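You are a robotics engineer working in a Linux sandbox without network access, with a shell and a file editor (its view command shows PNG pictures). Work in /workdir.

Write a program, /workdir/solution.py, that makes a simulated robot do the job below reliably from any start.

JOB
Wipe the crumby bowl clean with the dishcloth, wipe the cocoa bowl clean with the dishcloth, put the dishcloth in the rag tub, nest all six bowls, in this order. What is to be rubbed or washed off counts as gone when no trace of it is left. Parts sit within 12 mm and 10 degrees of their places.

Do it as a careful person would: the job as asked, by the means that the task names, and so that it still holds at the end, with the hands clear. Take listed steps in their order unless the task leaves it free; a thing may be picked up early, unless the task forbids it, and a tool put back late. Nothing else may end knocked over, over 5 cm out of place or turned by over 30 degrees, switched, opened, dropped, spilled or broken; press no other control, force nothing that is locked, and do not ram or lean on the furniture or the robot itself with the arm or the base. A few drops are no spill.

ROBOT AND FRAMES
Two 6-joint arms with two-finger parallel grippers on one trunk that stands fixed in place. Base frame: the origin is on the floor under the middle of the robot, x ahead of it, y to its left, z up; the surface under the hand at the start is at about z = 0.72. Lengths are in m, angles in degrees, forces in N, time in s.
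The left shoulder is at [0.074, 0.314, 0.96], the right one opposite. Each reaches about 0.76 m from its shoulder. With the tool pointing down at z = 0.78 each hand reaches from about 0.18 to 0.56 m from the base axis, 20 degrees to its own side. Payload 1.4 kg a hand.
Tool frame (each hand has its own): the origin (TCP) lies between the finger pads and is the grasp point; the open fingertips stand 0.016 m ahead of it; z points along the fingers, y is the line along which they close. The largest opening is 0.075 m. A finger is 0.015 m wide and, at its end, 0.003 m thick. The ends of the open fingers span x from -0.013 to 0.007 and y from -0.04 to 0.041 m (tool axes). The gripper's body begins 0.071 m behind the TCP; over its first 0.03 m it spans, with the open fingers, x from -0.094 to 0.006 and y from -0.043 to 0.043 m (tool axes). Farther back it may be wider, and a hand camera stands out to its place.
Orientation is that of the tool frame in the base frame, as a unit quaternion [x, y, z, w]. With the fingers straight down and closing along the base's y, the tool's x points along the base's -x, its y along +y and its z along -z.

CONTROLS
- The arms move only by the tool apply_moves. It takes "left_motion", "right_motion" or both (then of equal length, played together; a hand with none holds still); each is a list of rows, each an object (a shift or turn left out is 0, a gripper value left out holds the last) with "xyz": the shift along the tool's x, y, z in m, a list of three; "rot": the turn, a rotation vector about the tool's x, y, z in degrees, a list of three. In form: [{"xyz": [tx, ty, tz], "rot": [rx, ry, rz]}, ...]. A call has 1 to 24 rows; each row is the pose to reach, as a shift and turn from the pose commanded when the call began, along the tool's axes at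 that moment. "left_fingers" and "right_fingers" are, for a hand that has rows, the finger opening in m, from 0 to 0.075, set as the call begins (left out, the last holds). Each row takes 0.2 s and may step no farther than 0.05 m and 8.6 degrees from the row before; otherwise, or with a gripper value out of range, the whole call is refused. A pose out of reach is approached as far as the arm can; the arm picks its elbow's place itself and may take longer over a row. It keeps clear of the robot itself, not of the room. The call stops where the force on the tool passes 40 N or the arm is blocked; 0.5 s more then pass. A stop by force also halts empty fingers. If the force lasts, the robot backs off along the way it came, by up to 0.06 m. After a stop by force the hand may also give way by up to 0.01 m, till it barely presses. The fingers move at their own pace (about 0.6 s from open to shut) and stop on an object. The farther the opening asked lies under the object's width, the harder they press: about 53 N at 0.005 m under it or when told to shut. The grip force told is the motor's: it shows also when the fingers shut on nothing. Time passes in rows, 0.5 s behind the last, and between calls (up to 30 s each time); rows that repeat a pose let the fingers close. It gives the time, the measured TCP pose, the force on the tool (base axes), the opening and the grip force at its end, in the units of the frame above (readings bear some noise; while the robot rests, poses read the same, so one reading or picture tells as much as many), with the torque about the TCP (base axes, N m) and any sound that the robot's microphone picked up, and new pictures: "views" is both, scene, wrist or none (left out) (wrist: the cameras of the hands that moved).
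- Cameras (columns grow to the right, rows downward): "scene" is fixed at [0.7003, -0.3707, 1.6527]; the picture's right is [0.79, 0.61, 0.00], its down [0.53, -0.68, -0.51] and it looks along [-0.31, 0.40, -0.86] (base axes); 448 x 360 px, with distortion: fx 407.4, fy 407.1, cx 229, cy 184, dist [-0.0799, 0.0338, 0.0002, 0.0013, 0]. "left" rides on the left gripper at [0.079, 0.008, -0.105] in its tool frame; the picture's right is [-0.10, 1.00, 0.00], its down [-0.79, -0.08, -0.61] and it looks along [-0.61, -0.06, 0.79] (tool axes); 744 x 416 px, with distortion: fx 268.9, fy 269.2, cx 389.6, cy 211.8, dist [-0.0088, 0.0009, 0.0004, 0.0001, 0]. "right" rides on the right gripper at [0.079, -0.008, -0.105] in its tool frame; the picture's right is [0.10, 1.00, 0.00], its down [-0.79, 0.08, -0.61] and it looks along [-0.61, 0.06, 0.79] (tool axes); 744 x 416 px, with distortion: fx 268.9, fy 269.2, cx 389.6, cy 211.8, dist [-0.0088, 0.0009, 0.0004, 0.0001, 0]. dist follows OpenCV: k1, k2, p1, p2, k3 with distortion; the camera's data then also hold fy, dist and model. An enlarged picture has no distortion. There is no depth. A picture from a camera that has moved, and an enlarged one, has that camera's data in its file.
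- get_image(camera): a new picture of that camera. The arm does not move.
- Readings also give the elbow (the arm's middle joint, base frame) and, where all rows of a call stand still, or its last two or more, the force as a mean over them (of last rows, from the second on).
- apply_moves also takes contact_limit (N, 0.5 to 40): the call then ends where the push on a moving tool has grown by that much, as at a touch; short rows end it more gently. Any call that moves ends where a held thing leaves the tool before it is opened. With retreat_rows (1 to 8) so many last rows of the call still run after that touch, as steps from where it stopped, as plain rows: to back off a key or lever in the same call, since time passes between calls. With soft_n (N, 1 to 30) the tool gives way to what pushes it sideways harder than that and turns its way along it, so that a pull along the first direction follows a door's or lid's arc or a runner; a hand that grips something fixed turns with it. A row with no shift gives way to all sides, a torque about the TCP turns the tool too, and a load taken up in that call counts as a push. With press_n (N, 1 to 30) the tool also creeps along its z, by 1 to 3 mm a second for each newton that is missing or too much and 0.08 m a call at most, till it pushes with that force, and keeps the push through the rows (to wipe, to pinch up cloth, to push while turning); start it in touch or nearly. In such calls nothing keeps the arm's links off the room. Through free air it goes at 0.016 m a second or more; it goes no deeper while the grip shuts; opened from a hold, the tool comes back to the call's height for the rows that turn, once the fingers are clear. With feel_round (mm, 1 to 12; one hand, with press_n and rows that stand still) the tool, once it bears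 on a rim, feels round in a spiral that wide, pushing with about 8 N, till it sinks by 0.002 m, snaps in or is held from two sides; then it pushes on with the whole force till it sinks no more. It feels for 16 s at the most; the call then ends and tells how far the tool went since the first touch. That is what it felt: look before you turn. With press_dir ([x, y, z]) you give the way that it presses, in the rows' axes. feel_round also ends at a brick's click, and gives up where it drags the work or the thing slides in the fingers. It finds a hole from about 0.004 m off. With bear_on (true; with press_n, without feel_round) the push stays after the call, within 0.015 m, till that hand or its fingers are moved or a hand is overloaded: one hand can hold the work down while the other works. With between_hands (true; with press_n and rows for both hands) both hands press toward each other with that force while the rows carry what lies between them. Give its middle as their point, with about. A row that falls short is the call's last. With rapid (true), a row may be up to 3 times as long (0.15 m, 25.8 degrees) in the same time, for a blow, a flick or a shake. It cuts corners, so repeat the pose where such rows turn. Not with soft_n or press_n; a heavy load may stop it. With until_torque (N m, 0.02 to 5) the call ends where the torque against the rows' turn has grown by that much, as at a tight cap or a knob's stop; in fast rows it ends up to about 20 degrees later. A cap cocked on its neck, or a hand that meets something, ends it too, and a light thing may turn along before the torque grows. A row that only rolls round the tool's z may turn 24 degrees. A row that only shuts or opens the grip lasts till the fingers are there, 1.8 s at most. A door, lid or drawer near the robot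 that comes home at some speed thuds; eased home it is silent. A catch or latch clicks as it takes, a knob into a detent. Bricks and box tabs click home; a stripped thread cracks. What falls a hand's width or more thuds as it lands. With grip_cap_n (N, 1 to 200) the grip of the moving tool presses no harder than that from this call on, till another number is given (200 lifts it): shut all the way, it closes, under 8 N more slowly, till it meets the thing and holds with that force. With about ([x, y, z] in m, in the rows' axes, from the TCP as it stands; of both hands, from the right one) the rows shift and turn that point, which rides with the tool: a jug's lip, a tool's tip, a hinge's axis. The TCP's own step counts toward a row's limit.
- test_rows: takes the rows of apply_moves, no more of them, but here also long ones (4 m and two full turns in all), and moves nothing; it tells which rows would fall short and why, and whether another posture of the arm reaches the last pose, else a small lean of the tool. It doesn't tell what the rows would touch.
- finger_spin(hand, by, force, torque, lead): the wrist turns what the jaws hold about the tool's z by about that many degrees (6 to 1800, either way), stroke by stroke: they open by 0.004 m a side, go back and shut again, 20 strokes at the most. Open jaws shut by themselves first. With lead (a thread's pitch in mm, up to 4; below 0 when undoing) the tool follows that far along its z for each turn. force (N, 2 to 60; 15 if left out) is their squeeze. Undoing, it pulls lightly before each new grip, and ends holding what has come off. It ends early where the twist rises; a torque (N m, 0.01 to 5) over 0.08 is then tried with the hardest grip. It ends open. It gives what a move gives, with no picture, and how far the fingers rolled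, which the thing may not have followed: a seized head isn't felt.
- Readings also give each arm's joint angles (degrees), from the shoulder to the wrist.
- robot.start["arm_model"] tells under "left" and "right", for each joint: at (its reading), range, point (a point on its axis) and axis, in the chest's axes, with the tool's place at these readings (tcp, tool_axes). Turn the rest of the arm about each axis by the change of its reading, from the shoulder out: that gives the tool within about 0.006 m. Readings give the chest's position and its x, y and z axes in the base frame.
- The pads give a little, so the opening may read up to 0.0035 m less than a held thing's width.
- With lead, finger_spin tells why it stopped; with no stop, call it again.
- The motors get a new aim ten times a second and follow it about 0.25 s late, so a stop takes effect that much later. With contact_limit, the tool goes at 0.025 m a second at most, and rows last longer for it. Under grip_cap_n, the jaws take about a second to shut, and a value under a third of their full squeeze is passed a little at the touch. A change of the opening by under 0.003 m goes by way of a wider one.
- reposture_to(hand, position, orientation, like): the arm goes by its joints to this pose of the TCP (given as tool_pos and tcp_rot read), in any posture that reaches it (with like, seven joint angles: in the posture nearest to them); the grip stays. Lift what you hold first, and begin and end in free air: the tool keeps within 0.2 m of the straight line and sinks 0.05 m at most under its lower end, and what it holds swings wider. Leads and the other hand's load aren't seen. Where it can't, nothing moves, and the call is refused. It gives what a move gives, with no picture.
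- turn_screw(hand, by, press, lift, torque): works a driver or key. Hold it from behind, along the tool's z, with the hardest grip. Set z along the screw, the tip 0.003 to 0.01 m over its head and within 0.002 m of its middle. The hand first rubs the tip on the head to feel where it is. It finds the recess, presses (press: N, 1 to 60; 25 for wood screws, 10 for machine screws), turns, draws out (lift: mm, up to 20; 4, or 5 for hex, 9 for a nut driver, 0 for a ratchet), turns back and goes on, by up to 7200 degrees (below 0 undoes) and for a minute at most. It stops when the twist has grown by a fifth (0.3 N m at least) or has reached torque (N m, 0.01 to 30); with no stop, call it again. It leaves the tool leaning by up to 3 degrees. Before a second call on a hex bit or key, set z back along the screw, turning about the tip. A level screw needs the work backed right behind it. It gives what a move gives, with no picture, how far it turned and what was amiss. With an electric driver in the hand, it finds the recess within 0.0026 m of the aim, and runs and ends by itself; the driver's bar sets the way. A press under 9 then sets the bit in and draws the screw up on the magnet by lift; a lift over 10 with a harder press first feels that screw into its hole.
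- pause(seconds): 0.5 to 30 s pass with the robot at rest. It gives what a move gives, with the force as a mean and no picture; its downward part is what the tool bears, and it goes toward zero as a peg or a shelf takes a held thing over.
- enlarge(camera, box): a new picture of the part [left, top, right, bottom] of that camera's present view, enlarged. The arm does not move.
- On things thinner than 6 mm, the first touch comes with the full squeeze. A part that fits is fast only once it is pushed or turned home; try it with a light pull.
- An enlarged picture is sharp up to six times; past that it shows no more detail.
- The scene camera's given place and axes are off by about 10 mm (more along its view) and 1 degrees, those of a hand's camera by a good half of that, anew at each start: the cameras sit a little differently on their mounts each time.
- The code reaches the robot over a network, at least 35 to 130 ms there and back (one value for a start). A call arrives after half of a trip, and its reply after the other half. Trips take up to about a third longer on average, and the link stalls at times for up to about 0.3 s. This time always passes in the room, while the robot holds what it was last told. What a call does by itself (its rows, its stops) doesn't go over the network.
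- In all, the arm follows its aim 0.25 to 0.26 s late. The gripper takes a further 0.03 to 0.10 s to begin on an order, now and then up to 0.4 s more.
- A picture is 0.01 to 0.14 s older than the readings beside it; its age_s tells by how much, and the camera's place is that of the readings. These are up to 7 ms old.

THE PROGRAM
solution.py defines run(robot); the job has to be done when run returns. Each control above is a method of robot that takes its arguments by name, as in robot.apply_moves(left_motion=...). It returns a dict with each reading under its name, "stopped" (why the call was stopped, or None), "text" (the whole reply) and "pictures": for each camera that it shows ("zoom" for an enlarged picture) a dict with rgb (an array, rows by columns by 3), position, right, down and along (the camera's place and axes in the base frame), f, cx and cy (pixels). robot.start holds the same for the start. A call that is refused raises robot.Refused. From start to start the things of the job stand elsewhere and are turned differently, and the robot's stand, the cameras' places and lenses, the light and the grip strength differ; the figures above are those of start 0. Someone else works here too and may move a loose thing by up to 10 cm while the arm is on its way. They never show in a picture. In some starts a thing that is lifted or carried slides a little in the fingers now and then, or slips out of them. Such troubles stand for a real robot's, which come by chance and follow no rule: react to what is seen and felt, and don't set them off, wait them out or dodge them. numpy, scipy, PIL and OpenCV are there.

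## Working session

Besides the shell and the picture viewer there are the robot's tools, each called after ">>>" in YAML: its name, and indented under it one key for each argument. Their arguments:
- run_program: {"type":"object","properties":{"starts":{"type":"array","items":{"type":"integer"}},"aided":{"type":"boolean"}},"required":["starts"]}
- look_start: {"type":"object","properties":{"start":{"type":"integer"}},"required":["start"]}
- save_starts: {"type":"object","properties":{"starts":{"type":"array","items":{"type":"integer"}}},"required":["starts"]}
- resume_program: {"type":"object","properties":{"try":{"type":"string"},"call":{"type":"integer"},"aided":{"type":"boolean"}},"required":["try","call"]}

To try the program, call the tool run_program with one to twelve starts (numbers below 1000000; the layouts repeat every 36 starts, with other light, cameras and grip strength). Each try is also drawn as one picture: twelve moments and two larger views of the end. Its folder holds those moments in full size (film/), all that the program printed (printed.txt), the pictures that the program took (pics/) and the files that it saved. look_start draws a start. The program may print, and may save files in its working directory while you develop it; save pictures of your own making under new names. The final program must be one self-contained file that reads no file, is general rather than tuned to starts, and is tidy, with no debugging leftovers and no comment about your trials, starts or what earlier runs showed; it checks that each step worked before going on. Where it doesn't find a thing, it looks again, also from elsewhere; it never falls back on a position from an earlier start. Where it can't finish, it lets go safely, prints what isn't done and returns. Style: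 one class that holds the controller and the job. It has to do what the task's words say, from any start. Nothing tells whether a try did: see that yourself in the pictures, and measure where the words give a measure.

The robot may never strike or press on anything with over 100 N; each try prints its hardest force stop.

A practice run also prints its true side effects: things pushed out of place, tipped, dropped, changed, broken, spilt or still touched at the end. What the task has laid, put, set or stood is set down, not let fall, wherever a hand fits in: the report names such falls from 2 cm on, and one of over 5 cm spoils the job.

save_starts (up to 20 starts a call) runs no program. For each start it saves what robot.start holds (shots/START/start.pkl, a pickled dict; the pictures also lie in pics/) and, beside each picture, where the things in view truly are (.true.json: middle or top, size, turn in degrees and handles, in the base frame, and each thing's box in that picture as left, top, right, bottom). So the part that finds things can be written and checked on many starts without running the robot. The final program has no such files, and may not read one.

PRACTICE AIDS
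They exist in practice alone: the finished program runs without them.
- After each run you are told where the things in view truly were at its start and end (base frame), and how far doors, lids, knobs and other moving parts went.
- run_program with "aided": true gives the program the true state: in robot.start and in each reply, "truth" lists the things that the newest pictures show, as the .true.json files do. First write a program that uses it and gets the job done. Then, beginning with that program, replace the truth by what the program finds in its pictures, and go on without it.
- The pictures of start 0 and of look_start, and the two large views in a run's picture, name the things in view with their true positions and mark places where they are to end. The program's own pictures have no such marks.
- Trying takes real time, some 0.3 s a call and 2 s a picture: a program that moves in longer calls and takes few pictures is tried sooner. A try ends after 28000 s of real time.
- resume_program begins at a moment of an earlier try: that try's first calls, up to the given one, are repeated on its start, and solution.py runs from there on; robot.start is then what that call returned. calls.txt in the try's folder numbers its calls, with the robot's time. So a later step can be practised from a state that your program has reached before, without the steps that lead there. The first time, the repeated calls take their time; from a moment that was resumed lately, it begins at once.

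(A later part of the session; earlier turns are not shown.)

```bash
cd /workdir && wc -l src/3_job.py && sed -n 1,480p src/3_job.py
```

```text
989 src/3_job.py
# ---------------------------------------------------------------- controller and job

class BowlJob:
    """Drives the two arms, keeps a map of the things on the table and does the steps in order."""

    STEPS = ("wipe the crumby bowl", "wipe the cocoa bowl", "put the dishcloth in the rag tub", "nest the bowls")
    LOOKOUTS = (  # x, y to the hand's own side, z, yaw towards that side, lean
        (0.25, 0.27, 0.98, 0, -8), (0.44, 0.25, 0.98, 0, 8), (0.58, 0.24, 1.0, 85, 28), (0.32, 0.28, 0.98, 80, 2),
        (0.26, 0.08, 0.97, 0, 0), (0.42, 0.06, 0.96, 0, 14), (0.56, 0.12, 1.0, 70, 28), (0.30, 0.30, 0.93, 0, -12))

    def __init__(self, robot):
        self.robot = robot
        self.reading = robot.start
        self.lead = {hand: np.zeros(6) for hand in SHOULDER}  # joint commands less joint readings
        self.lag = {hand: JOINT_LAG.copy() for hand in SHOULDER}  # the lead that makes each joint slide
        self.error = {hand: np.zeros(3) for hand in SHOULDER}  # rise and tilt of the table as the hand reads it
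        self.mount = {}  # each hand camera's place in its tool frame
        self.holding = dict.fromkeys(SHOULDER)
        self.load = None  # the bowl last gripped and how it sits in the fingers
        self.place = {}
        self.table_corners = []
        self.side_limits = [-0.40, 0.40]
        self.nest = {CRUMBY: np.zeros(3)}  # nested bowls, each with its rim's offset from the outermost
        self.failed_grips = []
        self.wiper = None
        self.done = dict.fromkeys(self.STEPS, False)

    def run(self):
        try:
            self.survey(VESSELS + (CLOTH,))
            self.wiper = min(SHOULDER, key=lambda hand: sum(apart(SHOULDER[hand], self.known(name))
                                                            for name in (CLOTH, TUB, CRUMBY, COCOA)))
            for name in (CRUMBY, COCOA):
                self.bring_within_reach(name)
            actions = lambda: self.wipe(CRUMBY), lambda: self.wipe(COCOA), self.stow_cloth, self.nest_bowls
            for step, action in zip(self.STEPS, actions):
                self.done[step] = action()
        except (RuntimeError, self.robot.Refused) as trouble:
            print(f"Stopped: {trouble}.")
        self.clear_hands()
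        left = [step for step, done in self.done.items() if not done]
        print("Not done, or not seen to be done: " + "; ".join(left) + "." if left else "All steps are done.")

    def clear_hands(self):
        """Sets down whatever is still held and parks both arms."""
        for hand in sorted(SHOULDER, key=lambda hand: self.holding[hand] is None):
            try:
                if self.holding[hand]:
                    self.put_aside(hand)
                self.park(hand)
            except (RuntimeError, self.robot.Refused) as trouble:
                print(f"The {hand} hand is not parked: {trouble}.")

    # ------------------------------------------------------------ moving

    def pose(self, hand):
        return (np.array(self.reading[f"{hand}_tool_pos"]),
                Rotation.from_quat(self.reading[f"{hand}_tcp_rot"]).as_matrix())

    def opening(self, hand):
        return self.reading[f"{hand}_gripper_width"]

    def send(self, hand, origin, poses, **options):
        """One call with these poses as rows from origin; true if it ran to its end."""
        rows = [{"xyz": (origin[1].T @ (position - origin[0])).tolist(),
                 "rot": np.degrees(turn_vector(origin[1].T @ rotation)).tolist()} for position, rotation in poses]
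        self.reading = self.robot.apply_moves(**{f"{hand}_motion": rows}, **options)
        name = self.holding[hand]
        if name:
            self.place[name] = level(self.pose(hand)[0] if name == CLOTH else self.held_centre(hand))
            self.holding[hand] = name if self.opening(hand) > 0.0006 else None
        return not self.reading["stopped"] and not any("out of reach" in key for key in self.reading)

    def move(self, hand, path, fingers=None, touching=False):
        """Follows a path, leading each joint by its friction; true if it got to the end.

        If the path may end in a touch, what the command then lies beyond the hand is kept in mind.
        A bowl is moved in short calls, and no farther once it slides in the fingers.
        """
        angles, lag = posture(hand, self.pose(hand)).angles, self.lag[hand]
        command = pose_of(hand, angles + self.lead[hand])
        rows, senses = [command], []
        for pose in path:
            previous, angles = angles, posture(hand, pose).angles
            sense = np.clip((angles - previous) / 0.002, -1, 1)
            aim = np.clip(angles + lag * sense, JOINT_LOW + 0.02, JOINT_HIGH - 0.02)
            added = line(rows[-1], pose_of(hand, aim), 0.049, 0.147)
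            rows += added
            senses += [sense] * len(added)
        rows = rows[1:]
        options = {} if fingers is None else {f"{hand}_fingers": fingers}
        loaded, width = self.holding[hand] in BOWLS, self.opening(hand)
        size = int(np.ceil(len(rows) / np.ceil(len(rows) / (8 if loaded else 20))))
        for first in range(0, len(rows), size):
            part, sense = rows[first:first + size], senses[first:first + size][-1]
            before = posture(hand, self.pose(hand)).angles
            if not self.send(hand, command, part, **options):
                self.lead[hand] = np.zeros(6)
                return False
            angles, command = posture(hand, self.pose(hand)).angles, part[-1]
            lead = posture(hand, command).angles - angles
            if not touching:
                sliding = (np.abs(sense) == 1) & (np.abs(angles - before) > 0.006)
                reversing = sliding & (self.lead[hand] * sense < -0.9 * lag) & (not loaded)
                lag += 0.15 * reversing * np.clip(lead * sense - lag, -JOINT_LAG, JOINT_LAG)
                lead = np.where(sliding, lag * sense, np.clip(lead, -lag, lag))
            self.lead[hand] = lead
            if loaded and self.opening(hand) < width - 0.0006:
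                return False
        return True

    def go(self, hand, pose, step=0.04, **options):
        return self.move(hand, line(self.pose(hand), pose, step), **options)

    def settle(self, hand, pose, within=0.003):
        """Makes up for what friction left of a move."""
        for _ in range(2):
            if np.linalg.norm(self.pose(hand)[0] - pose[0]) > within:
                self.go(hand, pose, 0.02)

    def grip(self, hand, opening):
        pose = self.pose(hand)
        self.send(hand, pose, [pose] * 2, **{f"{hand}_fingers": opening})

    def press(self, hand, force, path, **options):
        """Follows a level path while pushing straight down."""
        origin = self.pose(hand)
        arrived = self.send(hand, origin, path, press_n=force, press_dir=(-origin[1][2]).tolist(), **options)
        pose = self.pose(hand)
        self.lead[hand] = posture(hand, shifted(pose, -0.011 * UP)).angles - posture(hand, pose).angles
        return arrived

    def clearance(self, hand, pose, opening, ignore=(), inside=None):
        """Least gap between the hand and what is known round it; inside names a vessel it may enter."""
        points, radii = hand_balls(hand, pose, opening)
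        x, y, z = points.T
        gaps = [z - TABLE + 0.01, y - self.side_limits[0], self.side_limits[1] - y,
                np.maximum(x - PLATFORM_FRONT, np.maximum(z - PLATFORM_TOP, PLATFORM_BOTTOM - z))]
        for name, place in self.place.items():
            if name in ignore or name == CLOTH or name in self.holding.values():
                continue
            out, above = np.hypot(x - place[0], y - place[1]) - RADIUS[name], z - TABLE - HEIGHT[name]
            if name == inside:
                flare = FLARE.get(name, 0.15)
                gaps.append(np.where(above > 0, np.hypot(out, above),
                                     np.abs(out * np.cos(flare) - above * np.sin(flare))) - BEAD)
            else:
                gaps.append(np.maximum(out, above))
        others, sizes = hand_balls(OTHER[hand], self.parked(OTHER[hand]), 0.03)
        gaps.append((np.linalg.norm(points[:, None] - others[-12:], axis=2) - sizes[-12:]).min(1) - 0.03)
        return float((np.min(gaps, axis=0) - radii).min())

    def strain(self, hand, poses, opening, **around):
        """How awkward the worst of these poses is: about 1 is tight, 10 and more cannot be done."""
        free = min(freedom(hand, pose) for pose in poses)
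        if free < 1.5:
            return 11.5 - free
        gap = min(self.clearance(hand, pose, opening, **around) for pose in poses)
        if gap < 0.002:
            return 10.0 + (0.002 - gap) * 200
        return 2 * max(0.0, 1 - free / 18) ** 2 + 2 * max(0.0, 1 - gap / 0.03) ** 2

    def travel(self, hand, goal, fingers=None):
        """Takes the hand, empty or with the cloth, to a pose by a way that is clear."""
        if not np.allclose(self.pose(OTHER[hand])[0], self.parked(OTHER[hand])[0], atol=0.03):
            self.park(OTHER[hand])
        for _ in range(3):
            if self.move(hand, self.route(hand, goal, fingers), fingers):
                return
            if "held thing" not in str(self.reading["stopped"]):
                self.go(hand, backed(self.pose(hand), 0.02))
        raise RuntimeError(f"the {hand} hand cannot get where it has to go")

    def route(self, hand, goal, fingers):
        start = self.pose(hand)
        opening = max(self.opening(hand), fingers or 0.0)
        lowest = 0.87 if self.holding[hand] == CLOTH else 0.845
        middle = SHOULDER[hand] + [0.29, -0.2 * SHOULDER[hand][1], -0.02], pointing_down(0, 0.1)
        routes = []
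        for rank, (height, via) in enumerate([(lowest, []), (0.89, []), (0.93, []), (lowest, [middle]),
                                              (0.92, [middle])]):
            ends = [shifted(pose, UP * max(0.0, height - pose[0][2])) for pose in (start, goal)]
            stations = [start] + [ends[0]] * int(height - start[0][2] > 0.008) + via
            stations += [ends[1]] * int(height - goal[0][2] > 0.008) + [goal]
            path = [pose for a, b in zip(stations, stations[1:]) for pose in sweep(hand, a, b)]
            cost = self.strain(hand, path[1:-1] or path, opening) + 0.15 * rank
            routes.append((cost, rank, path))
            if cost < 2.2:
                break
        return min(routes)[2]

    @staticmethod
    def parked(hand):
        return SHOULDER[hand] + [0.16, 0.0, 0.02], pointing_down()

    def park(self, hand):
        goal = self.parked(hand)
        for _ in range(3):
            if np.allclose(self.pose(hand)[0], goal[0], atol=0.02) or self.move(hand, self.route(hand, goal, None)):
                return
        raise RuntimeError(f"the {hand} hand cannot get out of the way")

    # ------------------------------------------------------------ looking

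    def snapshot(self, hand):
        return self.robot.get_image(camera=hand)["pictures"][hand], self.pose(hand), self.opening(hand)

    def calibrate(self, hand, shots):
        """Finds the camera's true place on the hand from where the open fingertips show."""
        picture, pose, opening = shots[-1]
        view = make_view(picture)
        tips = np.array([[0.005, side * (opening / 2 + 0.0015), FINGERTIP] for side in (-1, 1)])
        greys = np.array([shot[0]["rgb"].mean(axis=2) for shot in shots], np.float32)
        stated, mounts = pose[1].T @ (view.eye - pose[0]), []
        for grey in (greys.mean(axis=0), greys.max(axis=0), *greys):
            pixels = [find_tip(grey, near) for near in project(view, pose[0] + tips @ pose[1].T)]
            if all(pixel is not None for pixel in pixels):
                planes = [np.eye(3) - np.outer(ray, ray) for ray in rays(view, pixels) @ pose[1]]
                mount = np.linalg.solve(sum(planes), sum(plane @ tip for plane, tip in zip(planes, tips)))
                if np.linalg.norm(planes[0] @ (tips[0] - mount)) < 0.0015 and np.abs(mount - stated).max() < 0.025:
                    mounts.append(mount)
        self.mount[hand] = np.median(mounts, axis=0) if mounts else stated

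    def view_of(self, hand, shot):
        picture, pose, opening = shot
        view = make_view(picture)
        view.eye, view.pivot, view.error = pose[0] + pose[1] @ self.mount[hand], pose[0], self.error[hand]
        hide_gripper(view, pose, opening)
        if self.holding[hand] == CLOTH:
            view.clear[cv2.dilate(cloth_mask(view), np.ones((7, 7))) > 0] = 0
        return view

    def look(self, hand):
        return self.view_of(hand, self.snapshot(hand))

    def survey(self, wanted):
        """Looks over the table from one lookout after another till the wanted things are well seen."""
        sightings = []
        for first in range(0, len(self.LOOKOUTS), 2):
            for hand in sorted(SHOULDER, key=lambda hand: abs(self.pose(hand)[0][1])):
                if self.holding[hand] in BOWLS or self.holding[OTHER[hand]] in BOWLS:
                    continue
                shots, side = [], np.sign(SHOULDER[hand][1])
                for x, y, z, yaw, lean in self.LOOKOUTS[first:first + 2]:
                    self.travel(hand, (np.array([x, side * y, z]), pointing_down(*np.radians([side * yaw, lean]))))
                    shots.append(self.snapshot(hand))
                if hand not in self.mount:
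                    self.calibrate(hand, [(self.robot.start["pictures"][hand],)] + shots)
                for shot in shots:
                    sightings += self.things_in(self.view_of(hand, shot))
            found = self.tally(sightings)
            if all(name in found and found[name][0] > 0.5 for name in wanted):
                break
        for name, (_, place) in found.items():
            self.note(name, place)
        if not self.table_corners:
            self.table_corners = [place[:2] + 0.35 * RADIUS[name] * way[:2]
                                  for name, place in self.place.items() for way in ring(8)]
        return all(name in found for name in wanted)

    def things_in(self, view):
        """Sightings as (worth, name, place); what is seen from straight above is worth most."""
        things = []
        for name, fit in find_vessels(view, [name for name in VESSELS if not self.nested(name)]).items():
            self.learn_error(view, name, fit)
            things.append((fit.score * min(1.0, 0.3 + fit.seen), name, fit.centre))
        cloth = None if CLOTH in self.holding.values() else find_cloth(view)
        if cloth:
            things.append((min(1.0, cloth.area / 0.006) * (0.3 + 0.6 * cloth.whole), CLOTH, cloth.centre))
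        return [(worth - 0.2 * apart(place, view.eye) / (view.eye[2] - TABLE), name, place)
                for worth, name, place in things]

    @staticmethod
    def tally(sightings):
        """Each thing's best place with the worth of all sightings there; two vessels never share a place."""
        ranked = [(sum(worth for worth, other, there in sightings if other == name and apart(place, there) < 0.06),
                   own, name, place) for own, name, place in sightings]
        found = {}
        for total, _, name, place in sorted(ranked, key=lambda entry: -entry[0] - entry[1]):
            if name not in found and all(apart(place, there) > 0.6 * (RADIUS[name] + RADIUS[other])
                                         for other, (_, there) in found.items() if CLOTH not in (name, other)):
                found[name] = total, place
        return found

    @staticmethod
    def learn_error(view, name, fit):
        """A rim is level and of known height, so a good fit tells how far the hand's readings are off."""
        if fit.score > 0.6 and fit.seen > 0.5:
            view.error += 0.4 * (np.r_[fit.centre[2] - rim_height(name), fit.tilt] - view.error)

    def note(self, name, place):
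        self.place[name] = level(place)
        self.side_limits = [min(self.side_limits[0], place[1] - RADIUS[name] - 0.06),
                            max(self.side_limits[1], min(place[1] + RADIUS[name] + 0.04, self.side_limits[1] + 0.3))]

    def known(self, name):
        if name not in self.place:
            self.search(name)
        return self.place[name]

    def search(self, name):
        if not self.survey([name]):
            raise RuntimeError(f"the {name} is not to be found")

    def nested(self, name):
        return name != CRUMBY and name in self.nest

    def sight(self, view, name, spans=(0.03, 0.13)):
        """The named vessel, standing level at or near its known place, or None."""
        best, least = None, 0.47
        for span in spans:
            for fit in find_rims(view, lone_rim(name), self.place[name] + UP * rim_height(name), span):
                worth = fit.score + 0.1 * (apart(fit.centre, self.place[name]) < 0.012)
                on_another = any(apart(fit.centre, self.place[other]) < 0.75 * max(RADIUS[other], RADIUS[name])
                                 for other in VESSELS if other != name and other in self.place
                                 and not self.nested(other))
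                if worth > least and fit.seen > 0.35 and not on_another and mismatch(view, name, fit) < 0.3:
                    best, least = fit, worth
            if least > 0.65:
                break
        if best:
            self.note(name, best.centre)
            self.learn_error(view, name, best)
        return best

    def sight_neighbours(self, view, name):
        for other in VESSELS:
            if other != name and other in self.place and apart(self.place[other], self.place[name]) < 0.32:
                self.nested(other) or self.sight(view, other, spans=(0.03,))

    def nest_rims(self):
        return np.array([[*offset, RADIUS[name]] for name, offset in self.nest.items()])

    def sight_nest(self, view):
        """All rims of the nest as one thing, at or near its known place, or None."""
        for span in (0.03, 0.13):
            fit = find_rims(view, self.nest_rims(), self.place[CRUMBY] + UP * rim_height(CRUMBY), span)[0]
            if fit.score > 0.45 and fit.seen > 0.25:
                for name in self.nest:
                    self.note(name, fit.centre)
                self.learn_error(view, CRUMBY, fit)
                return fit
        return None

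    def outlook(self, hand, point, radius, distance=0.28, aside=0.0, afresh=False):
        """The handiest pose, with its cost, from which the hand's camera sees a circle from above.

        The circle shows over the fingers or, with aside, next to them. Afresh, the hand turns to a new side.
        """
        now, options = self.pose(hand), []
        outward = unit(level(point - SHOULDER[hand]))
        for yaw in np.radians(np.arange(-120, 121, 20)):
            for lean in np.radians((-24, -12, 0, 12, 24, 36)):
                rotation = pointing_down(np.arctan2(outward[1], outward[0]) + yaw, lean, outward)
                sight_line = rotation @ unit(np.array([-(radius + 0.03) / distance, aside, 1.0]))
                pose = point - distance * sight_line - rotation @ self.mount[hand], rotation
                turning = np.linalg.norm(turn_vector(now[1].T @ rotation))
                cost = (self.strain(hand, [pose], self.opening(hand)) + 6 * (1 + sight_line[2]) + 0.4 * turning
                        + 4 * afresh * max(0.0, 1 - turning) + 100 * max(0, 0.85 - pose[0][2]))
                options.append((cost, len(options), pose))
        return min(options)[::2]

    def look_at(self, hand, name, margin=0.0, fingers=None, **manner):
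        """A view from above of a thing's known place."""
        point = self.place[name] + UP * rim_height(name)
        self.travel(hand, self.outlook(hand, point, RADIUS[name] + margin, **manner)[1], fingers)
        return self.look(hand)

    def relocate(self, hand, name):
        """Looks again, from above and then from everywhere, for a vessel that is not where it was."""
        if not self.sight(self.look_at(hand, name, 0.03, distance=0.32), name):
            self.search(name)

    def nearest_hand(self, name):
        return min(SHOULDER, key=lambda hand: apart(self.place[name], SHOULDER[hand]))

    # ------------------------------------------------------------ the cloth

    def hover_and_sight(self, hand, name, plan):
        """Goes to the pose that plan gives for the vessel's place till the vessel is seen there."""
        for _ in range(6):
            expected, pose = self.known(name), plan()
            if pose is None:
                return None
            self.travel(hand, pose)
            fit = self.sight(self.look(hand), name)
            if fit is None:
                self.relocate(hand, name)
            elif apart(fit.centre, expected) < 0.03:
                return fit
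        raise RuntimeError(f"the {name} cannot be seen from above")

    def pinch_spot(self, cloth):
        """The spot deepest in the cloth where it lies on the table or on a floor, and the vessel it is in."""
        options = []
        for step in np.ndindex(21, 21):
            spot = cloth.centre + 0.007 * level(np.array(step) - 10)
            depth = cv2.pointPolygonTest(cloth.edge, tuple((1000 * spot[:2]).tolist()), True) / 1000
            cost, within = apart(spot, cloth.centre) - 3 * min(depth, 0.025), None
            for name in set(VESSELS) & set(self.place):
                gap = apart(spot, self.place[name]) - RADIUS[name]
                within = name if gap < 0 else within
                cost += 2 * max(0.0, min(0.035 - gap, gap + RADIUS[name] * (1 - FLOOR_SHARE) + 0.02))
            options.append((cost, len(options), spot, within))
        return min(options)[2:]

    def pinch_rotation(self, hand, place, yaw, within):
        """The best way to stand on the cloth, with the fingers closing along one of its sides."""
        outward, options = unit(level(place - SHOULDER[hand])), []
        for quarter in range(4):
            for skew in np.radians((0, -15, 15, -30, 30)):
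                for lean in np.radians((0, 8, 16, 24, 34)):
                    rotation = pointing_down(yaw + skew + quarter * np.pi / 2, lean, outward)
                    poses = [(place + UP * (TABLE + lift), rotation) for lift in (0.02, 0.09, 0.14)]
                    cost = (self.strain(hand, poses, 0.06 if within is None else 0.04, inside=within)
                            + 2 * abs(skew) + lean * (3 + 6 * abs(rotation[:, 1] @ outward))
                            + 0.2 * abs(posture(hand, poses[0]).angles[5]))
                    options.append((cost, len(options), rotation))
        cost, _, rotation = min(options)
        if cost > 15:
            raise RuntimeError("the dishcloth is out of reach")
        return rotation

    def sight_cloth(self, view):
        self.sight_neighbours(view, CLOTH)
        cloth = find_cloth(view)
        if cloth:
            cloth.moved = apart(cloth.centre, self.place[CLOTH])
            self.note(CLOTH, cloth.centre)
        return cloth

    def pick_cloth(self, hand):
        """Pinches the cloth up by its middle, if it can be through all its layers."""
        pinches = 0
        for _ in range(10):
            self.known(CLOTH)
            cloth = self.sight_cloth(self.look_at(hand, CLOTH, fingers=0.06))
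            if cloth is None:
                self.search(CLOTH)
            if cloth is None or (cloth.moved > 0.04 and cloth.whole < 0.97):
                continue
            spot, within = self.pinch_spot(cloth)
            rotation = self.pinch_rotation(hand, spot, cloth.yaw, within)
            self.travel(hand, (spot + UP * (TABLE + 0.12), rotation), 0.06 if within is None else 0.04)
            cloth = self.sight_cloth(self.look(hand))
            if cloth is None or cloth.moved > 0.03:
                continue
            if cloth.whole > 0.9:
                spot = (spot + self.pinch_spot(cloth)[0]) / 2
            rotation = turn([*self.error[hand][1:], 0.0]).T @ rotation
            self.go(hand, (spot + UP * (TABLE + self.error[hand][0] + 0.032), rotation), 0.02)
            self.press(hand, 7 + min(pinches, 3) * 2, [self.pose(hand)] * 12)
            self.press(hand, 5 + min(pinches, 3) * 2, [self.pose(hand)] * 2, **{f"{hand}_fingers": 0.0})
            pinches += 1
            if self.opening(hand) > (0.003 if pinches < 3 else 0.001):
                self.holding[hand] = CLOTH
            else:
                self.grip(hand, 0.03)
            self.go(hand, (spot + UP * (TABLE + 0.15), rotation))
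            if self.holding[hand]:
                return
        raise RuntimeError("the dishcloth cannot be picked up")

    def wipe_pose(self, hand, name, stance, offset, lift):
        """Fingertips at offset from the bowl's middle; a leaning hand swings more than it shifts."""
        yaw, lean = stance
        outward = unit(level(self.place[name] - SHOULDER[hand]))
        rotation = pointing_down(yaw, lean + min(9.0 * lean, 3.0) * (offset @ outward), outward)
        return self.place[name] + offset + UP * (TABLE + 0.005 + lift) - FINGERTIP * rotation[:, 2], rotation

    def wipe_stance(self, hand, name):
        """Yaw and lean with which the hand gets all over the bowl's floor, or None."""
        outward = unit(level(self.place[name] - SHOULDER[hand]))
        offsets = [turn(UP * angle) @ outward * self.stroke_radius(name) for angle in np.arange(4) * np.pi / 2]
        now, options = self.pose(hand)[1], []
        for yaw in np.arctan2(outward[1], outward[0]) + np.radians(np.arange(-105, 106, 15)):
            for lean in np.radians((0, 7, 14, 20)):
                poses = [self.wipe_pose(hand, name, (yaw, lean), offset, 0.0) for offset in offsets]
                poses.append(self.wipe_pose(hand, name, (yaw, lean), np.zeros(3), 0.11))
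                cost = self.strain(hand, poses, 0.005, inside=name)
```

```bash
cd /workdir && sed -n 481,1100p src/3_job.py
```

```text
                if cost < 10:
                    cost += 4 * lean + 0.3 * np.linalg.norm(turn_vector(now.T @ poses[-1][1]))
                    options.append((cost, (yaw, lean)))
        return min(options)[1] if options else None

    @staticmethod
    def stroke_radius(name):
        return RADIUS[name] * FLOOR_SHARE - 0.021

    def wipe(self, name):
        """Rubs the bowl's floor in circles till a close look shows no trace; true if it then shows none."""
        hand, stances, traces, rounds = self.wiper, [], [], 0

        def hover():
            stances.append(self.wipe_stance(hand, name))
            return stances[-1] and self.wipe_pose(hand, name, stances[-1], np.zeros(3), 0.11)

        for _ in range(10):
            if not self.holding[hand]:
                self.pick_cloth(hand)
            if self.hover_and_sight(hand, name, hover) is None:
                self.put_aside(hand)
                self.bring_within_reach(name)
            elif self.holding[hand] and self.rub(hand, name, stances[-1], traces):
                traces, all_seen = self.traces_in(name, rounds)
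                rounds += 1
                if (all_seen and not len(traces)) or rounds == 4:
                    return all_seen and not len(traces)
        raise RuntimeError(f"the {name} cannot be wiped")

    def rub(self, hand, name, stance, traces):
        """One round of wiping from the hover, drawn towards the traces; false if it was not done."""
        middle, expected = np.zeros(3), self.place[name]
        self.go(hand, self.wipe_pose(hand, name, stance, middle, 0.065))
        done = self.sight(self.look(hand), name) and apart(self.place[name], expected) < 0.02 and self.holding[hand]
        if done:
            self.go(hand, self.wipe_pose(hand, name, stance, middle, 0.008 + self.error[hand][0]), 0.02)
            done = self.press(hand, 5, [self.pose(hand)] * 4)
        bias = np.clip(0.25 * np.mean(traces, axis=0), -0.008, 0.008) if len(traces) else middle
        for sense in (1, -1):
            if done and self.holding[hand]:
                lift = self.pose(hand)[0][2] - self.wipe_pose(hand, name, stance, middle, 0.0)[0][2]
                offsets = [min(1.0, row / 4, (24 - row) / 5)
                           * (bias + self.stroke_radius(name) * heading(sense * row * 0.7)) for row in range(1, 25)]
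                done = self.press(hand, 5, [self.wipe_pose(hand, name, stance, offset, lift) for offset in offsets])
        hover = self.wipe_pose(hand, name, stance, middle, 0.11)
        self.go(hand, hover)
        self.settle(hand, hover, 0.012)
        return bool(done and self.holding[hand])

    def traces_in(self, name, rounds):
        """Where close looks find specks on the bowl's floor, and whether they saw all of it."""
        looks = [(self.wiper, -0.8), (self.wiper, 0.8), (OTHER[self.wiper], 0.0)]
        reach, unseen = RADIUS[name] * (FLOOR_SHARE + 0.15), True
        while looks:
            plans = [self.outlook(hand, self.place[name] + UP * TABLE, 0.7 * RADIUS[name], 0.28 + 0.01 * rounds, aside)
                     for hand, aside in looks]
            index = int(np.argmin([cost + (1 - rounds) * (aside == 0) for (cost, _), (_, aside) in zip(plans, looks)]))
            (cost, pose), hand = plans[index], looks.pop(index)[0]
            if cost >= 10:
                continue
            self.travel(hand, pose)
            view = self.look(hand)
            fit = self.sight(view, name)
            if fit is None:
                continue
            pixels = project(view, tilted(fit.centre - UP * HEIGHT[name] + reach * ring(16), fit.tilt, view.pivot))
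            size = view.rgb.shape[1::-1]
            box = np.r_[pixels.min(0).clip(0, size), pixels.max(0).clip(0, size)].astype(int)
            if min(box[2:] - box[:2]) < 30:
                continue
            picture = self.robot.enlarge(camera=hand, box=box.tolist())["pictures"]["zoom"]
            traces, hidden = find_traces(self.view_of(hand, (picture, self.pose(hand), self.opening(hand))), name, fit)
            unseen = unseen & hidden
            if len(traces) or unseen.mean() < 0.02:
                return traces, True
        return [], False

    def tub_poses(self, hand):
        """Poses over and in the tub, the latter as deep as the hand fits."""
        place, now = self.place[TUB], self.pose(hand)[1]
        outward, options = unit(level(place - SHOULDER[hand])), []
        for yaw in np.arctan2(outward[1], outward[0]) + np.radians(np.arange(-105, 106, 15)):
            for lean in np.radians((0, 10, 18, 26, 32, 38, 44)):
                rotation = pointing_down(yaw, lean, outward)
                for lift in (0.02, 0.032, 0.044, 0.056):
                    low = place + UP * (TABLE + lift) - FINGERTIP * rotation[:, 2], rotation
                    high = shifted(low, UP * (0.135 - lift) - outward * 0.015 * lean)
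                    cost = self.strain(hand, [low, high], 0.028, inside=TUB)
                    cost += 2 * lean + 50 * lift + 0.3 * np.linalg.norm(turn_vector(now.T @ rotation))
                    options.append((cost, len(options), high, low))
        cost, _, high, low = min(options)
        if cost > 16:
            raise RuntimeError("the rag tub is out of reach")
        return high, low

    def hoist_pose(self, hand, rotation):
        """A pose high over the tub, from which even the unfolded cloth hangs clear of the rim."""
        outward, options = unit(level(self.place[TUB] - SHOULDER[hand])), []
        for lift in (0.3, 0.26, 0.22, 0.18, 0.14):
            for extra in np.radians((0, 10, 20, 30, 40)):
                leaning = turn(np.cross(outward, UP) * extra) @ rotation
                pose = self.place[TUB] + UP * (TABLE + lift) - FINGERTIP * leaning[:, 2], leaning
                options.append((self.strain(hand, [pose], 0.005) + 2 * extra - 25 * lift, len(options), pose))
        return min(options)[2]

    def stow_cloth(self):
        """Lowers the cloth onto the tub's floor; true once all of it is seen to be inside."""
        hand = self.wiper
        for _ in range(5):
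            if not self.holding[hand]:
                if apart(self.place[CLOTH], self.place[TUB]) < RADIUS[TUB] and self.cloth_in_tub(hand):
                    return True
                self.pick_cloth(hand)
            self.hover_and_sight(hand, TUB, lambda: self.tub_poses(hand)[0])
            expected, (high, low) = self.place[TUB], self.tub_poses(hand)
            if self.holding[hand]:
                top = self.hoist_pose(hand, high[1])
                self.move(hand, line(self.pose(hand), top) + [top] * 2 + line(top, high, 0.025))
                self.sight(self.look(hand), TUB)
            if self.holding[hand] and apart(self.place[TUB], expected) < 0.02:
                self.go(hand, shifted(low, self.place[TUB] - expected + UP * self.error[hand][0]), 0.02)
                self.let_go(hand, 0.028)
                self.go(hand, high, 0.03)
                if self.cloth_in_tub(hand):
                    return True
        if self.holding[hand]:
            raise RuntimeError("the dishcloth cannot be put in the rag tub")
        return False

    def let_go(self, hand, opening):
        self.grip(hand, opening)
        self.holding[hand] = None

    def cloth_in_tub(self, hand):
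        """True if the cloth shows inside the tub's rim and nowhere round it."""
        for afresh in (False, True):
            view = self.look_at(hand, TUB, 0.02, 0.075, distance=0.25, afresh=afresh)
            fit = self.sight(view, TUB)
            if fit:
                mouth = np.zeros_like(view.clear)
                cv2.fillConvexPoly(mouth, project(view, fit.rim).astype(np.int32), 1)
                around = cv2.dilate(mouth, np.ones((61, 61))) - cv2.dilate(mouth, np.ones((7, 7)))
                red = cloth_mask(view)
                if (red * mouth).sum() > 0.04 * mouth.sum() and (red * around).sum() < 0.01 * mouth.sum():
                    return True
        return False

    # ------------------------------------------------------------ the bowls

    def free_spots(self, name, movable=()):
        """Spots among the things where this one could stand, each with the movable things in its way."""
        hull = ConvexHull(self.table_corners).equations
        low, high = np.min(self.table_corners, axis=0), np.max(self.table_corners, axis=0)
        spots = []
        for x in np.arange(max(low[0], PLATFORM_FRONT + 0.06), high[0], 0.01):
            for y in np.arange(low[1], high[1], 0.01):
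                spot = np.array([x, y, 0.0])
                blockers = [other for other, place in self.place.items()
                            if other != name and apart(spot, place) < RADIUS[name] + RADIUS[other] + 0.018]
                if (hull @ [x, y, 1] < 0).all() and all(other in movable for other in blockers):
                    spots.append((spot, blockers))
        return spots

    def bring_within_reach(self, name):
        """If the wiping hand cannot get at the bowl, moves it closer, and first what stands in the way."""
        for _ in range(5):
            here = self.known(name)
            stretch = apart(here, SHOULDER[self.wiper])
            if stretch > 0.56:
                self.look_round(name)
                here = self.place[name]
            if apart(here, SHOULDER[self.wiper]) < 0.605 and self.wipe_stance(self.wiper, name):
                return
            spots = [(apart(spot, here) + 0.15 * len(blockers), spot, blockers)
                     for spot, blockers in self.free_spots(name, BOWLS[2:])
                     if 0.28 < apart(spot, SHOULDER[self.wiper]) < 0.585 and spot[0] > 0.27 and apart(spot, here) > 0.02]
            if not spots:
                break
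            _, spot, blockers = min(spots, key=lambda option: option[0])
            if not blockers:
                self.transfer(name, spot)
                continue
            other = blockers[0]
            room = [aside for aside, _ in self.free_spots(other)
                    if apart(aside, spot) > RADIUS[name] + RADIUS[other] + 0.035
                    and min(apart(aside, shoulder) for shoulder in SHOULDER.values()) < 0.58]
            if not room:
                break
            self.transfer(other, min(room, key=lambda aside: apart(aside, self.place[other])
                                     - 4 * min(0.035, self.elbow_room(other, aside))))
        raise RuntimeError(f"the {name} cannot be brought within reach of the cloth")

    def elbow_room(self, name, spot):
        return min(apart(spot, place) - RADIUS[name] - RADIUS[other]
                   for other, place in self.place.items() if other != name)

    def look_round(self, name):
        """Takes the places of a bowl and its neighbours from one picture."""
        for _ in range(3):
            view = self.look_at(self.nearest_hand(name), name, 0.03, distance=0.33)
            if self.sight(view, name):
                return self.sight_neighbours(view, name)
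            self.search(name)

    def plan_grip(self, name, centre, goal):
        """The hand, azimuth, side and lean for a grip on the rim that also suits the goal."""
        azimuths, options = np.radians(np.arange(0, 360, 15)), []
        at_goal = self.nest if apart(goal, self.place[CRUMBY]) < 0.03 else ()
        for hand in SHOULDER:
            if max(apart(SHOULDER[hand], centre), apart(SHOULDER[hand], goal)) > 0.82:
                continue
            for side in (1, -1):
                ends = []
                for azimuth in azimuths:
                    pose = rim_grip(name, goal + UP * rim_height(name), azimuth, side, FLARE[name])
                    ends.append((self.strain(hand, [pose, shifted(pose, 0.095 * UP)], 0.014, ignore=(name, *at_goal)),
                                 posture(hand, pose).angles[5]))
                for extra in np.radians((0, 7, 14, 20)):
                    for azimuth in azimuths:
                        pose = rim_grip(name, centre, azimuth, side, FLARE[name] + extra)
                        cost = self.strain(hand, [pose, shifted(pose, 0.085 * UP), self.grip_hover(pose)],
                                           self.grip_opening(name), ignore=(name,)) + 9 * extra
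                        roll = posture(hand, pose).angles[5]
                        cost += min(end + 0.25 * abs(roll - end_roll) for end, end_roll in ends)
                        dislike = sum(1.5 for failed in self.failed_grips
                                      if failed[:2] == (name, hand) and np.cos(failed[2] - azimuth) > 0.8)
                        if cost < 12:
                            options.append((cost + dislike + 0.5 * apart(SHOULDER[hand], centre),
                                            hand, azimuth, side, FLARE[name] + extra))
        if not options:
            raise RuntimeError(f"the {name} is out of reach")
        return min(options)[1:]

    @staticmethod
    def grip_opening(name):
        return 0.032 if name == TINY else 0.038

    @staticmethod
    def grip_hover(pose):
        return shifted(backed(pose, 0.055), 0.05 * UP)

    def pick_bowl(self, name, goal):
        """Takes the bowl by its rim and lifts it clear; gives the hand, or None if it has to be tried again."""
        centre = self.known(name) + UP * rim_height(name)
        hand, azimuth, side, lean = self.plan_grip(name, centre, goal)
        grip = rim_grip(name, centre, azimuth, side, lean)
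        self.travel(hand, self.grip_hover(grip), self.grip_opening(name))
        for stage, leeway in ((0.04, 0.04), (0.0, 0.014)):
            fit = self.sight(self.look(hand), name)
            if fit is None or apart(fit.centre, centre) > leeway:
                self.go(hand, self.grip_hover(grip))
                if fit is None:
                    self.failed_grips.append((name, hand, azimuth))
                    self.relocate(hand, name)
                return None
            centre = fit.centre
            position, rotation = rim_grip(name, centre, azimuth, side, lean)
            grip = position, turn([*fit.tilt, 0.0]).T @ rotation
            self.go(hand, backed(grip, stage), 0.025 if stage else 0.012)
        self.settle(hand, grip)
        self.grip(hand, 0.0)
        grasp = np.array([PAD_MIDDLE, 0.0, FINGERTIP + 2 * BEAD - BITE[name], -side * FLARE[name], 0.0])
        self.holding[hand] = name
        self.load = SimpleNamespace(name=name, grasp=grasp, width=self.opening(hand), droop=0.0)
        away = sum(unit(level(centre - place)) * np.clip(RADIUS[name] + RADIUS[other] + 0.01 - apart(centre, place),
                                                         0.0, 0.015)
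                   for other, place in self.place.items() if other not in (name, CLOTH) and not self.nested(other))
        clear = shifted(self.pose(hand), away + 0.004 * UP)
        self.move(hand, line(self.pose(hand), clear, 0.01) + line(clear, shifted(clear, 0.021 * UP), 0.01))
        if self.holding[hand]:
            self.sight_held(hand, self.look(hand))
        if self.secure(hand):
            return hand
        self.failed_grips.append((name, hand, azimuth))
        self.put_aside(hand)
        return None

    @property
    def in_hand(self):
        """Rim centre and upward axis of the held bowl in the tool frame."""
        centre, axes = held_bowl(self.load.name, self.load.grasp)
        return centre, axes[:, 2]

    def held_centre(self, hand):
        position, rotation = self.pose(hand)
        return position + rotation @ self.in_hand[0]

    def sight_held(self, hand, view):
        """Measures how the bowl sits in the fingers, and hides it in the view.

        A narrower opening tells that it has slid, and is then looked for farther off.
        """
        load, (position, rotation) = self.load, self.pose(hand)
        slid = self.opening(hand) < load.width - 0.0005
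        fit = find_held(view, (position, rotation), load.name, np.r_[PAD_MIDDLE, 0.0, load.grasp[2:]], 1 + 2 * slid)
        if fit.score > 0.45 and abs(abs(fit.state[3]) - FLARE[load.name]) < 0.3 and fit.state[2] < 0.009:
            load.grasp, load.width = fit.state, self.opening(hand)
        centre, axes = held_bowl(load.name, load.grasp)
        body = [ring(24) * RADIUS[load.name] * share - UP * HEIGHT[load.name] * depth
                for share, depth in ((1.0, 0.0), (0.82, 0.55), (FLOOR_SHARE + 0.04, 1.0))]
        hide(view, position + (centre + np.vstack(body) @ axes.T) @ rotation.T, margin=3)

    def secure(self, hand):
        """True if the bowl is still firmly held; one that may have swung down is reckoned to hang by its rim."""
        load = self.load
        if self.holding[hand] and self.opening(hand) < load.width - 0.0005:
            self.sight_held(hand, self.look(hand))
        if self.opening(hand) < max(0.0032, load.width - 0.0012):
            load.droop, load.grasp[2] = 1.8 * RADIUS[load.name] - HEIGHT[load.name], 0.008
        return bool(self.holding[hand]) and not load.droop

    def holding_pose(self, rotation, centre):
        """The pose nearest this rotation that holds the bowl level with its rim's centre here."""
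        rotation = turn(righting(rotation @ self.in_hand[1])) @ rotation
        return centre - rotation @ self.in_hand[0], rotation

    def carrying_height(self, hand, start, end):
        """The rim's height at which the held bowl safely clears what stands along this way."""
        name, way = self.load.name, [start + (end - start) * t for t in np.linspace(0, 1, 12)]
        beneath = [HEIGHT[other] for other, place in self.place.items() if other != name
                   and min(apart(point, place) for point in way) < RADIUS[name] + RADIUS[other] + 0.012]
        return rim_height(name) + self.error[hand][0] + max(beneath, default=0.0) + self.load.droop + 0.028

    def carry(self, hand, goal, among):
        """Carries the held bowl, no higher than needed, to above the goal; false if it did not get there."""
        name, here = self.load.name, self.held_centre(hand)
        height = UP * self.carrying_height(hand, here, goal)
        lifted = level(here) + height
        lifted[0] = max(lifted[0], min(PLATFORM_FRONT + RADIUS[name] + 0.02, lifted[0] + 0.025))
        start = shifted(self.pose(hand), lifted - here)
        upright, options = righting(start[1] @ self.in_hand[1]), []
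        for yaw in np.radians(np.arange(-195, 196, 15)):
            count = int(max(apart(here, goal) / 0.03, abs(yaw) / 0.11, np.linalg.norm(upright) / 0.06)) + 2
            shares = np.arange(1, count + 1) / count
            rotations = [turn(UP * yaw * t) @ turn(upright * t) @ start[1] for t in shares]
            path = [(lifted + (goal + height - lifted) * t - rotation @ self.in_hand[0], rotation)
                    for t, rotation in zip(shares, rotations)]
            seat = self.holding_pose(rotations[-1], goal + UP * rim_height(name))
            cost = (1.5 * self.strain(hand, [seat, path[-1], backed(seat, 0.05)], 0.014, ignore=among)
                    + 0.5 * self.strain(hand, path[::2], 0.006, ignore=among) + 0.2 * abs(yaw))
            options.append((cost, yaw, path))
        return self.move(hand, line(self.pose(hand), start, 0.02) + min(options)[2])

    def transfer(self, name, spot=None):
        """Moves a bowl to a spot on the table or, without one, into the nest; true if it was set down there."""
        hand = self.pick_bowl(name, self.place[CRUMBY] if spot is None else spot)
        if hand is None:
            return False
        for _ in range(6):
            arrived = self.carry(hand, *((self.place[CRUMBY], self.nest) if spot is None else (spot, ())))
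            if arrived and self.secure(hand):
                if spot is not None:
                    self.stand(hand, spot)
                if spot is not None or self.seat(hand):
                    return True
            if not self.secure(hand):
                break
        self.put_aside(hand)
        return False

    def find_nest_beside(self, hand):
        """With a bowl held over the nest, steps aside till it no longer hides the nest; a fit or None."""
        name, start, here = self.load.name, self.pose(hand), self.held_centre(hand)
        inward, tries = unit(level(here - start[0])), []
        for shift in (0.0, 0.025, 0.05, 0.075, 0.1):
            for rise in (0.0, 0.04, 0.08):
                lift = max(rise, self.carrying_height(hand, here, here + inward * shift) - here[2])
                pose = shifted(start, inward * shift + UP * lift)
                hidden = max(0.0, RADIUS[name] - shift - rise * np.tan(FLARE[name]))
                tries.append((self.strain(hand, [pose], 0.006) + 40 * hidden + 12 * rise + 4 * shift, len(tries), pose))
        poses = [min(tries)[2]] + [shifted(start, 0.05 * UP + 0.1 * turn(UP * angle) @ inward)
                                   for angle in (np.pi / 2, np.pi, -np.pi / 2)]
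        for pose in poses:
            if self.strain(hand, [pose], 0.006) < 10:
                high = shifted(self.pose(hand), UP * min(0.02, max(0.0, pose[0][2] - self.pose(hand)[0][2])))
                self.move(hand, line(self.pose(hand), high) + line(high, pose, 0.03))
                if not self.secure(hand):
                    break
                view = self.look(hand)
                self.sight_held(hand, view)
                fit = self.sight_nest(view)
                if fit:
                    return fit
        return None

    def seat_pose(self, hand, nest):
        """The pose that sets the held bowl in the innermost one, tipped and shifted to leave the finger room."""
        name, inner = self.load.name, level(list(self.nest.values())[-1])
        error = turn([*nest.tilt, 0.0])
        _, rotation = self.holding_pose(error @ self.pose(hand)[1], nest.centre)
        inward, tip = unit(level(rotation @ self.in_hand[0])), 0.05
        rotation = turn(np.cross(UP, inward) * tip) @ rotation
        centre = (nest.centre + inner - unit(inner) * min(0.002, np.linalg.norm(inner)) + self.nest_depth(name)
                  + 0.004 * inward + UP * tip * FLOOR_SHARE * RADIUS[name])
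        return centre - rotation @ self.in_hand[0], error.T @ rotation

    @staticmethod
    def nest_depth(name):
        return UP * (HEIGHT[name] - HEIGHT[CRUMBY] + BOWLS.index(name) * SHEET)

    def seat(self, hand):
        """Lowers the held bowl into the nest, steering by the rims; false if the nest is not below it."""
        expected = self.place[CRUMBY]
        first = nest = self.find_nest_beside(hand)
        if nest is None or apart(nest.centre, expected) > 0.025:
            return False
        hover = HEIGHT[self.load.name] + 0.02
        for gap in (hover, 0.028, 0.012):
            seat = self.seat_pose(hand, nest)
            now, above = self.pose(hand), shifted(seat, UP * gap)
            over = shifted(above, UP * max(0.0, now[0][2] - above[0][2]) * (gap == hover))
            arrived = self.move(hand, line(now, over, 0.03 if gap == hover else 0.012) + line(over, above, 0.02))
            if not self.secure(hand):
                return False
            view = self.look(hand)
            self.sight_held(hand, view)
            guess = np.r_[nest.centre, nest.tilt]
            fit = fit_rims(view, self.nest_rims(), guess, guess, np.array([0.004, 0.004, 0.002, 0.008, 0.008]),
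                           view.pivot, 0.005)
            if not arrived or (fit.seen > 0.15 and fit.score < 0.5 * min(0.5, fit.seen / 0.6)):
                self.go(hand, shifted(seat, UP * hover), 0.02)
                return False
            if fit.seen > 0.2 and apart(fit.centre, first.centre) < 0.009:
                nest = fit
        self.set_down(hand, self.seat_pose(hand, nest))
        return True

    def stand(self, hand, spot):
        """Sets the held bowl on the table; one that hangs by its rim is laid back as it comes down."""
        seat = self.holding_pose(self.pose(hand)[1], spot + UP * (rim_height(self.load.name) + self.error[hand][0]))
        if self.load.droop:
            self.go(hand, shifted(seat, UP * self.load.droop + 0.4 * level(spot - seat[0])), 0.02)
        self.set_down(hand, seat)

    def set_down(self, hand, seat):
        """Lowers the held bowl till it bears, opens just enough and draws out along its wall."""
        self.go(hand, shifted(seat, 0.005 * UP), 0.012)
        self.settle(hand, shifted(seat, 0.005 * UP), 0.012)
        for _ in range(6):
            before = self.pose(hand)[0][2]
            self.go(hand, (np.r_[seat[0][:2], before - 0.004], seat[1]), 0.003, touching=True)
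            if not self.holding[hand] or (before - self.pose(hand)[0][2] < 0.002 and before < seat[0][2] + 0.008):
                break
        rest = self.pose(hand)[0]
        self.let_go(hand, self.opening(hand) + 0.009)
        self.lead[hand] = np.clip(self.lead[hand], -self.lag[hand], self.lag[hand])
        clear = backed((rest, self.pose(hand)[1]), BITE[self.load.name] + 0.008)
        for _ in range(3):
            if self.move(hand, line(self.pose(hand), clear, 0.007) + line(clear, shifted(clear, 0.04 * UP), 0.02)):
                break

    def put_aside(self, hand):
        """Sets what the hand holds on the nearest free spot of the table, and lifts the hand clear."""
        name = self.holding[hand]
        if name is None:
            self.go(hand, shifted(self.pose(hand), 0.05 * UP))
            return
        here = self.place[name]
        spots = [spot for spot, _ in self.free_spots(name) if 0.22 < apart(spot, SHOULDER[hand]) < 0.6]
        spot = here if self.elbow_room(name, here) > 0 else min(spots, key=lambda spot: apart(spot, here), default=here)
        if name == CLOTH:
            rotation = self.pinch_rotation(hand, spot, 0.0, None)
            self.travel(hand, (spot + UP * (TABLE + 0.15), rotation))
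            self.go(hand, (spot + UP * (TABLE + 0.028), rotation), 0.03)
            self.let_go(hand, 0.05)
            self.go(hand, (spot + UP * (TABLE + 0.13), rotation))
            return
        for _ in range(3):
            if not self.holding[hand] or apart(spot, self.place[name]) < 0.005 or self.carry(hand, spot, ()):
                break
        self.stand(hand, spot) if self.holding[hand] else self.put_aside(hand)

    def sits_in_nest(self, name):
        """Looks into the nest from above; takes the bowl in if its rim lies level inside the innermost."""
        hand = min(SHOULDER, key=lambda hand: apart(self.pose(hand)[0], self.place[CRUMBY]))
        for attempt in range(3):
            view = self.look_at(hand, CRUMBY, -0.01, 0.075, distance=0.26 + 0.02 * attempt, afresh=attempt > 0)
            nest = self.sight_nest(view)
            if nest is None:
                self.search(CRUMBY)
                continue
            inner = np.zeros(3)
            for other in [*self.nest, name][1:]:
                near = nest.centre + level(inner) + self.nest_depth(other)
                fit = find_rims(view, lone_rim(other), near, 0.009, (0.002, 0.008), np.r_[0.0, nest.tilt], count=2)[0]
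                if fit.score > 0.42 and apart(fit.centre, near) < 0.0125:
                    self.nest[other] = level(fit.centre - nest.centre) + self.nest_depth(other)
                inner = self.nest.get(other)
            if name in self.nest:
                self.place[name] = self.place[CRUMBY]
                return True
        self.search(name)
        return False

    def nest_bowls(self):
        """Puts each bowl into the next larger one."""
        for name in BOWLS[1:]:
            for _ in range(8):
                seated = self.transfer(name)
                if (seated or apart(self.place[name], self.place[CRUMBY]) < RADIUS[CRUMBY]) and self.sits_in_nest(name):
                    break
            else:
                raise RuntimeError(f"the {name} does not sit in the nest")
        return True


def run(robot):
    BowlJob(robot).run()
```

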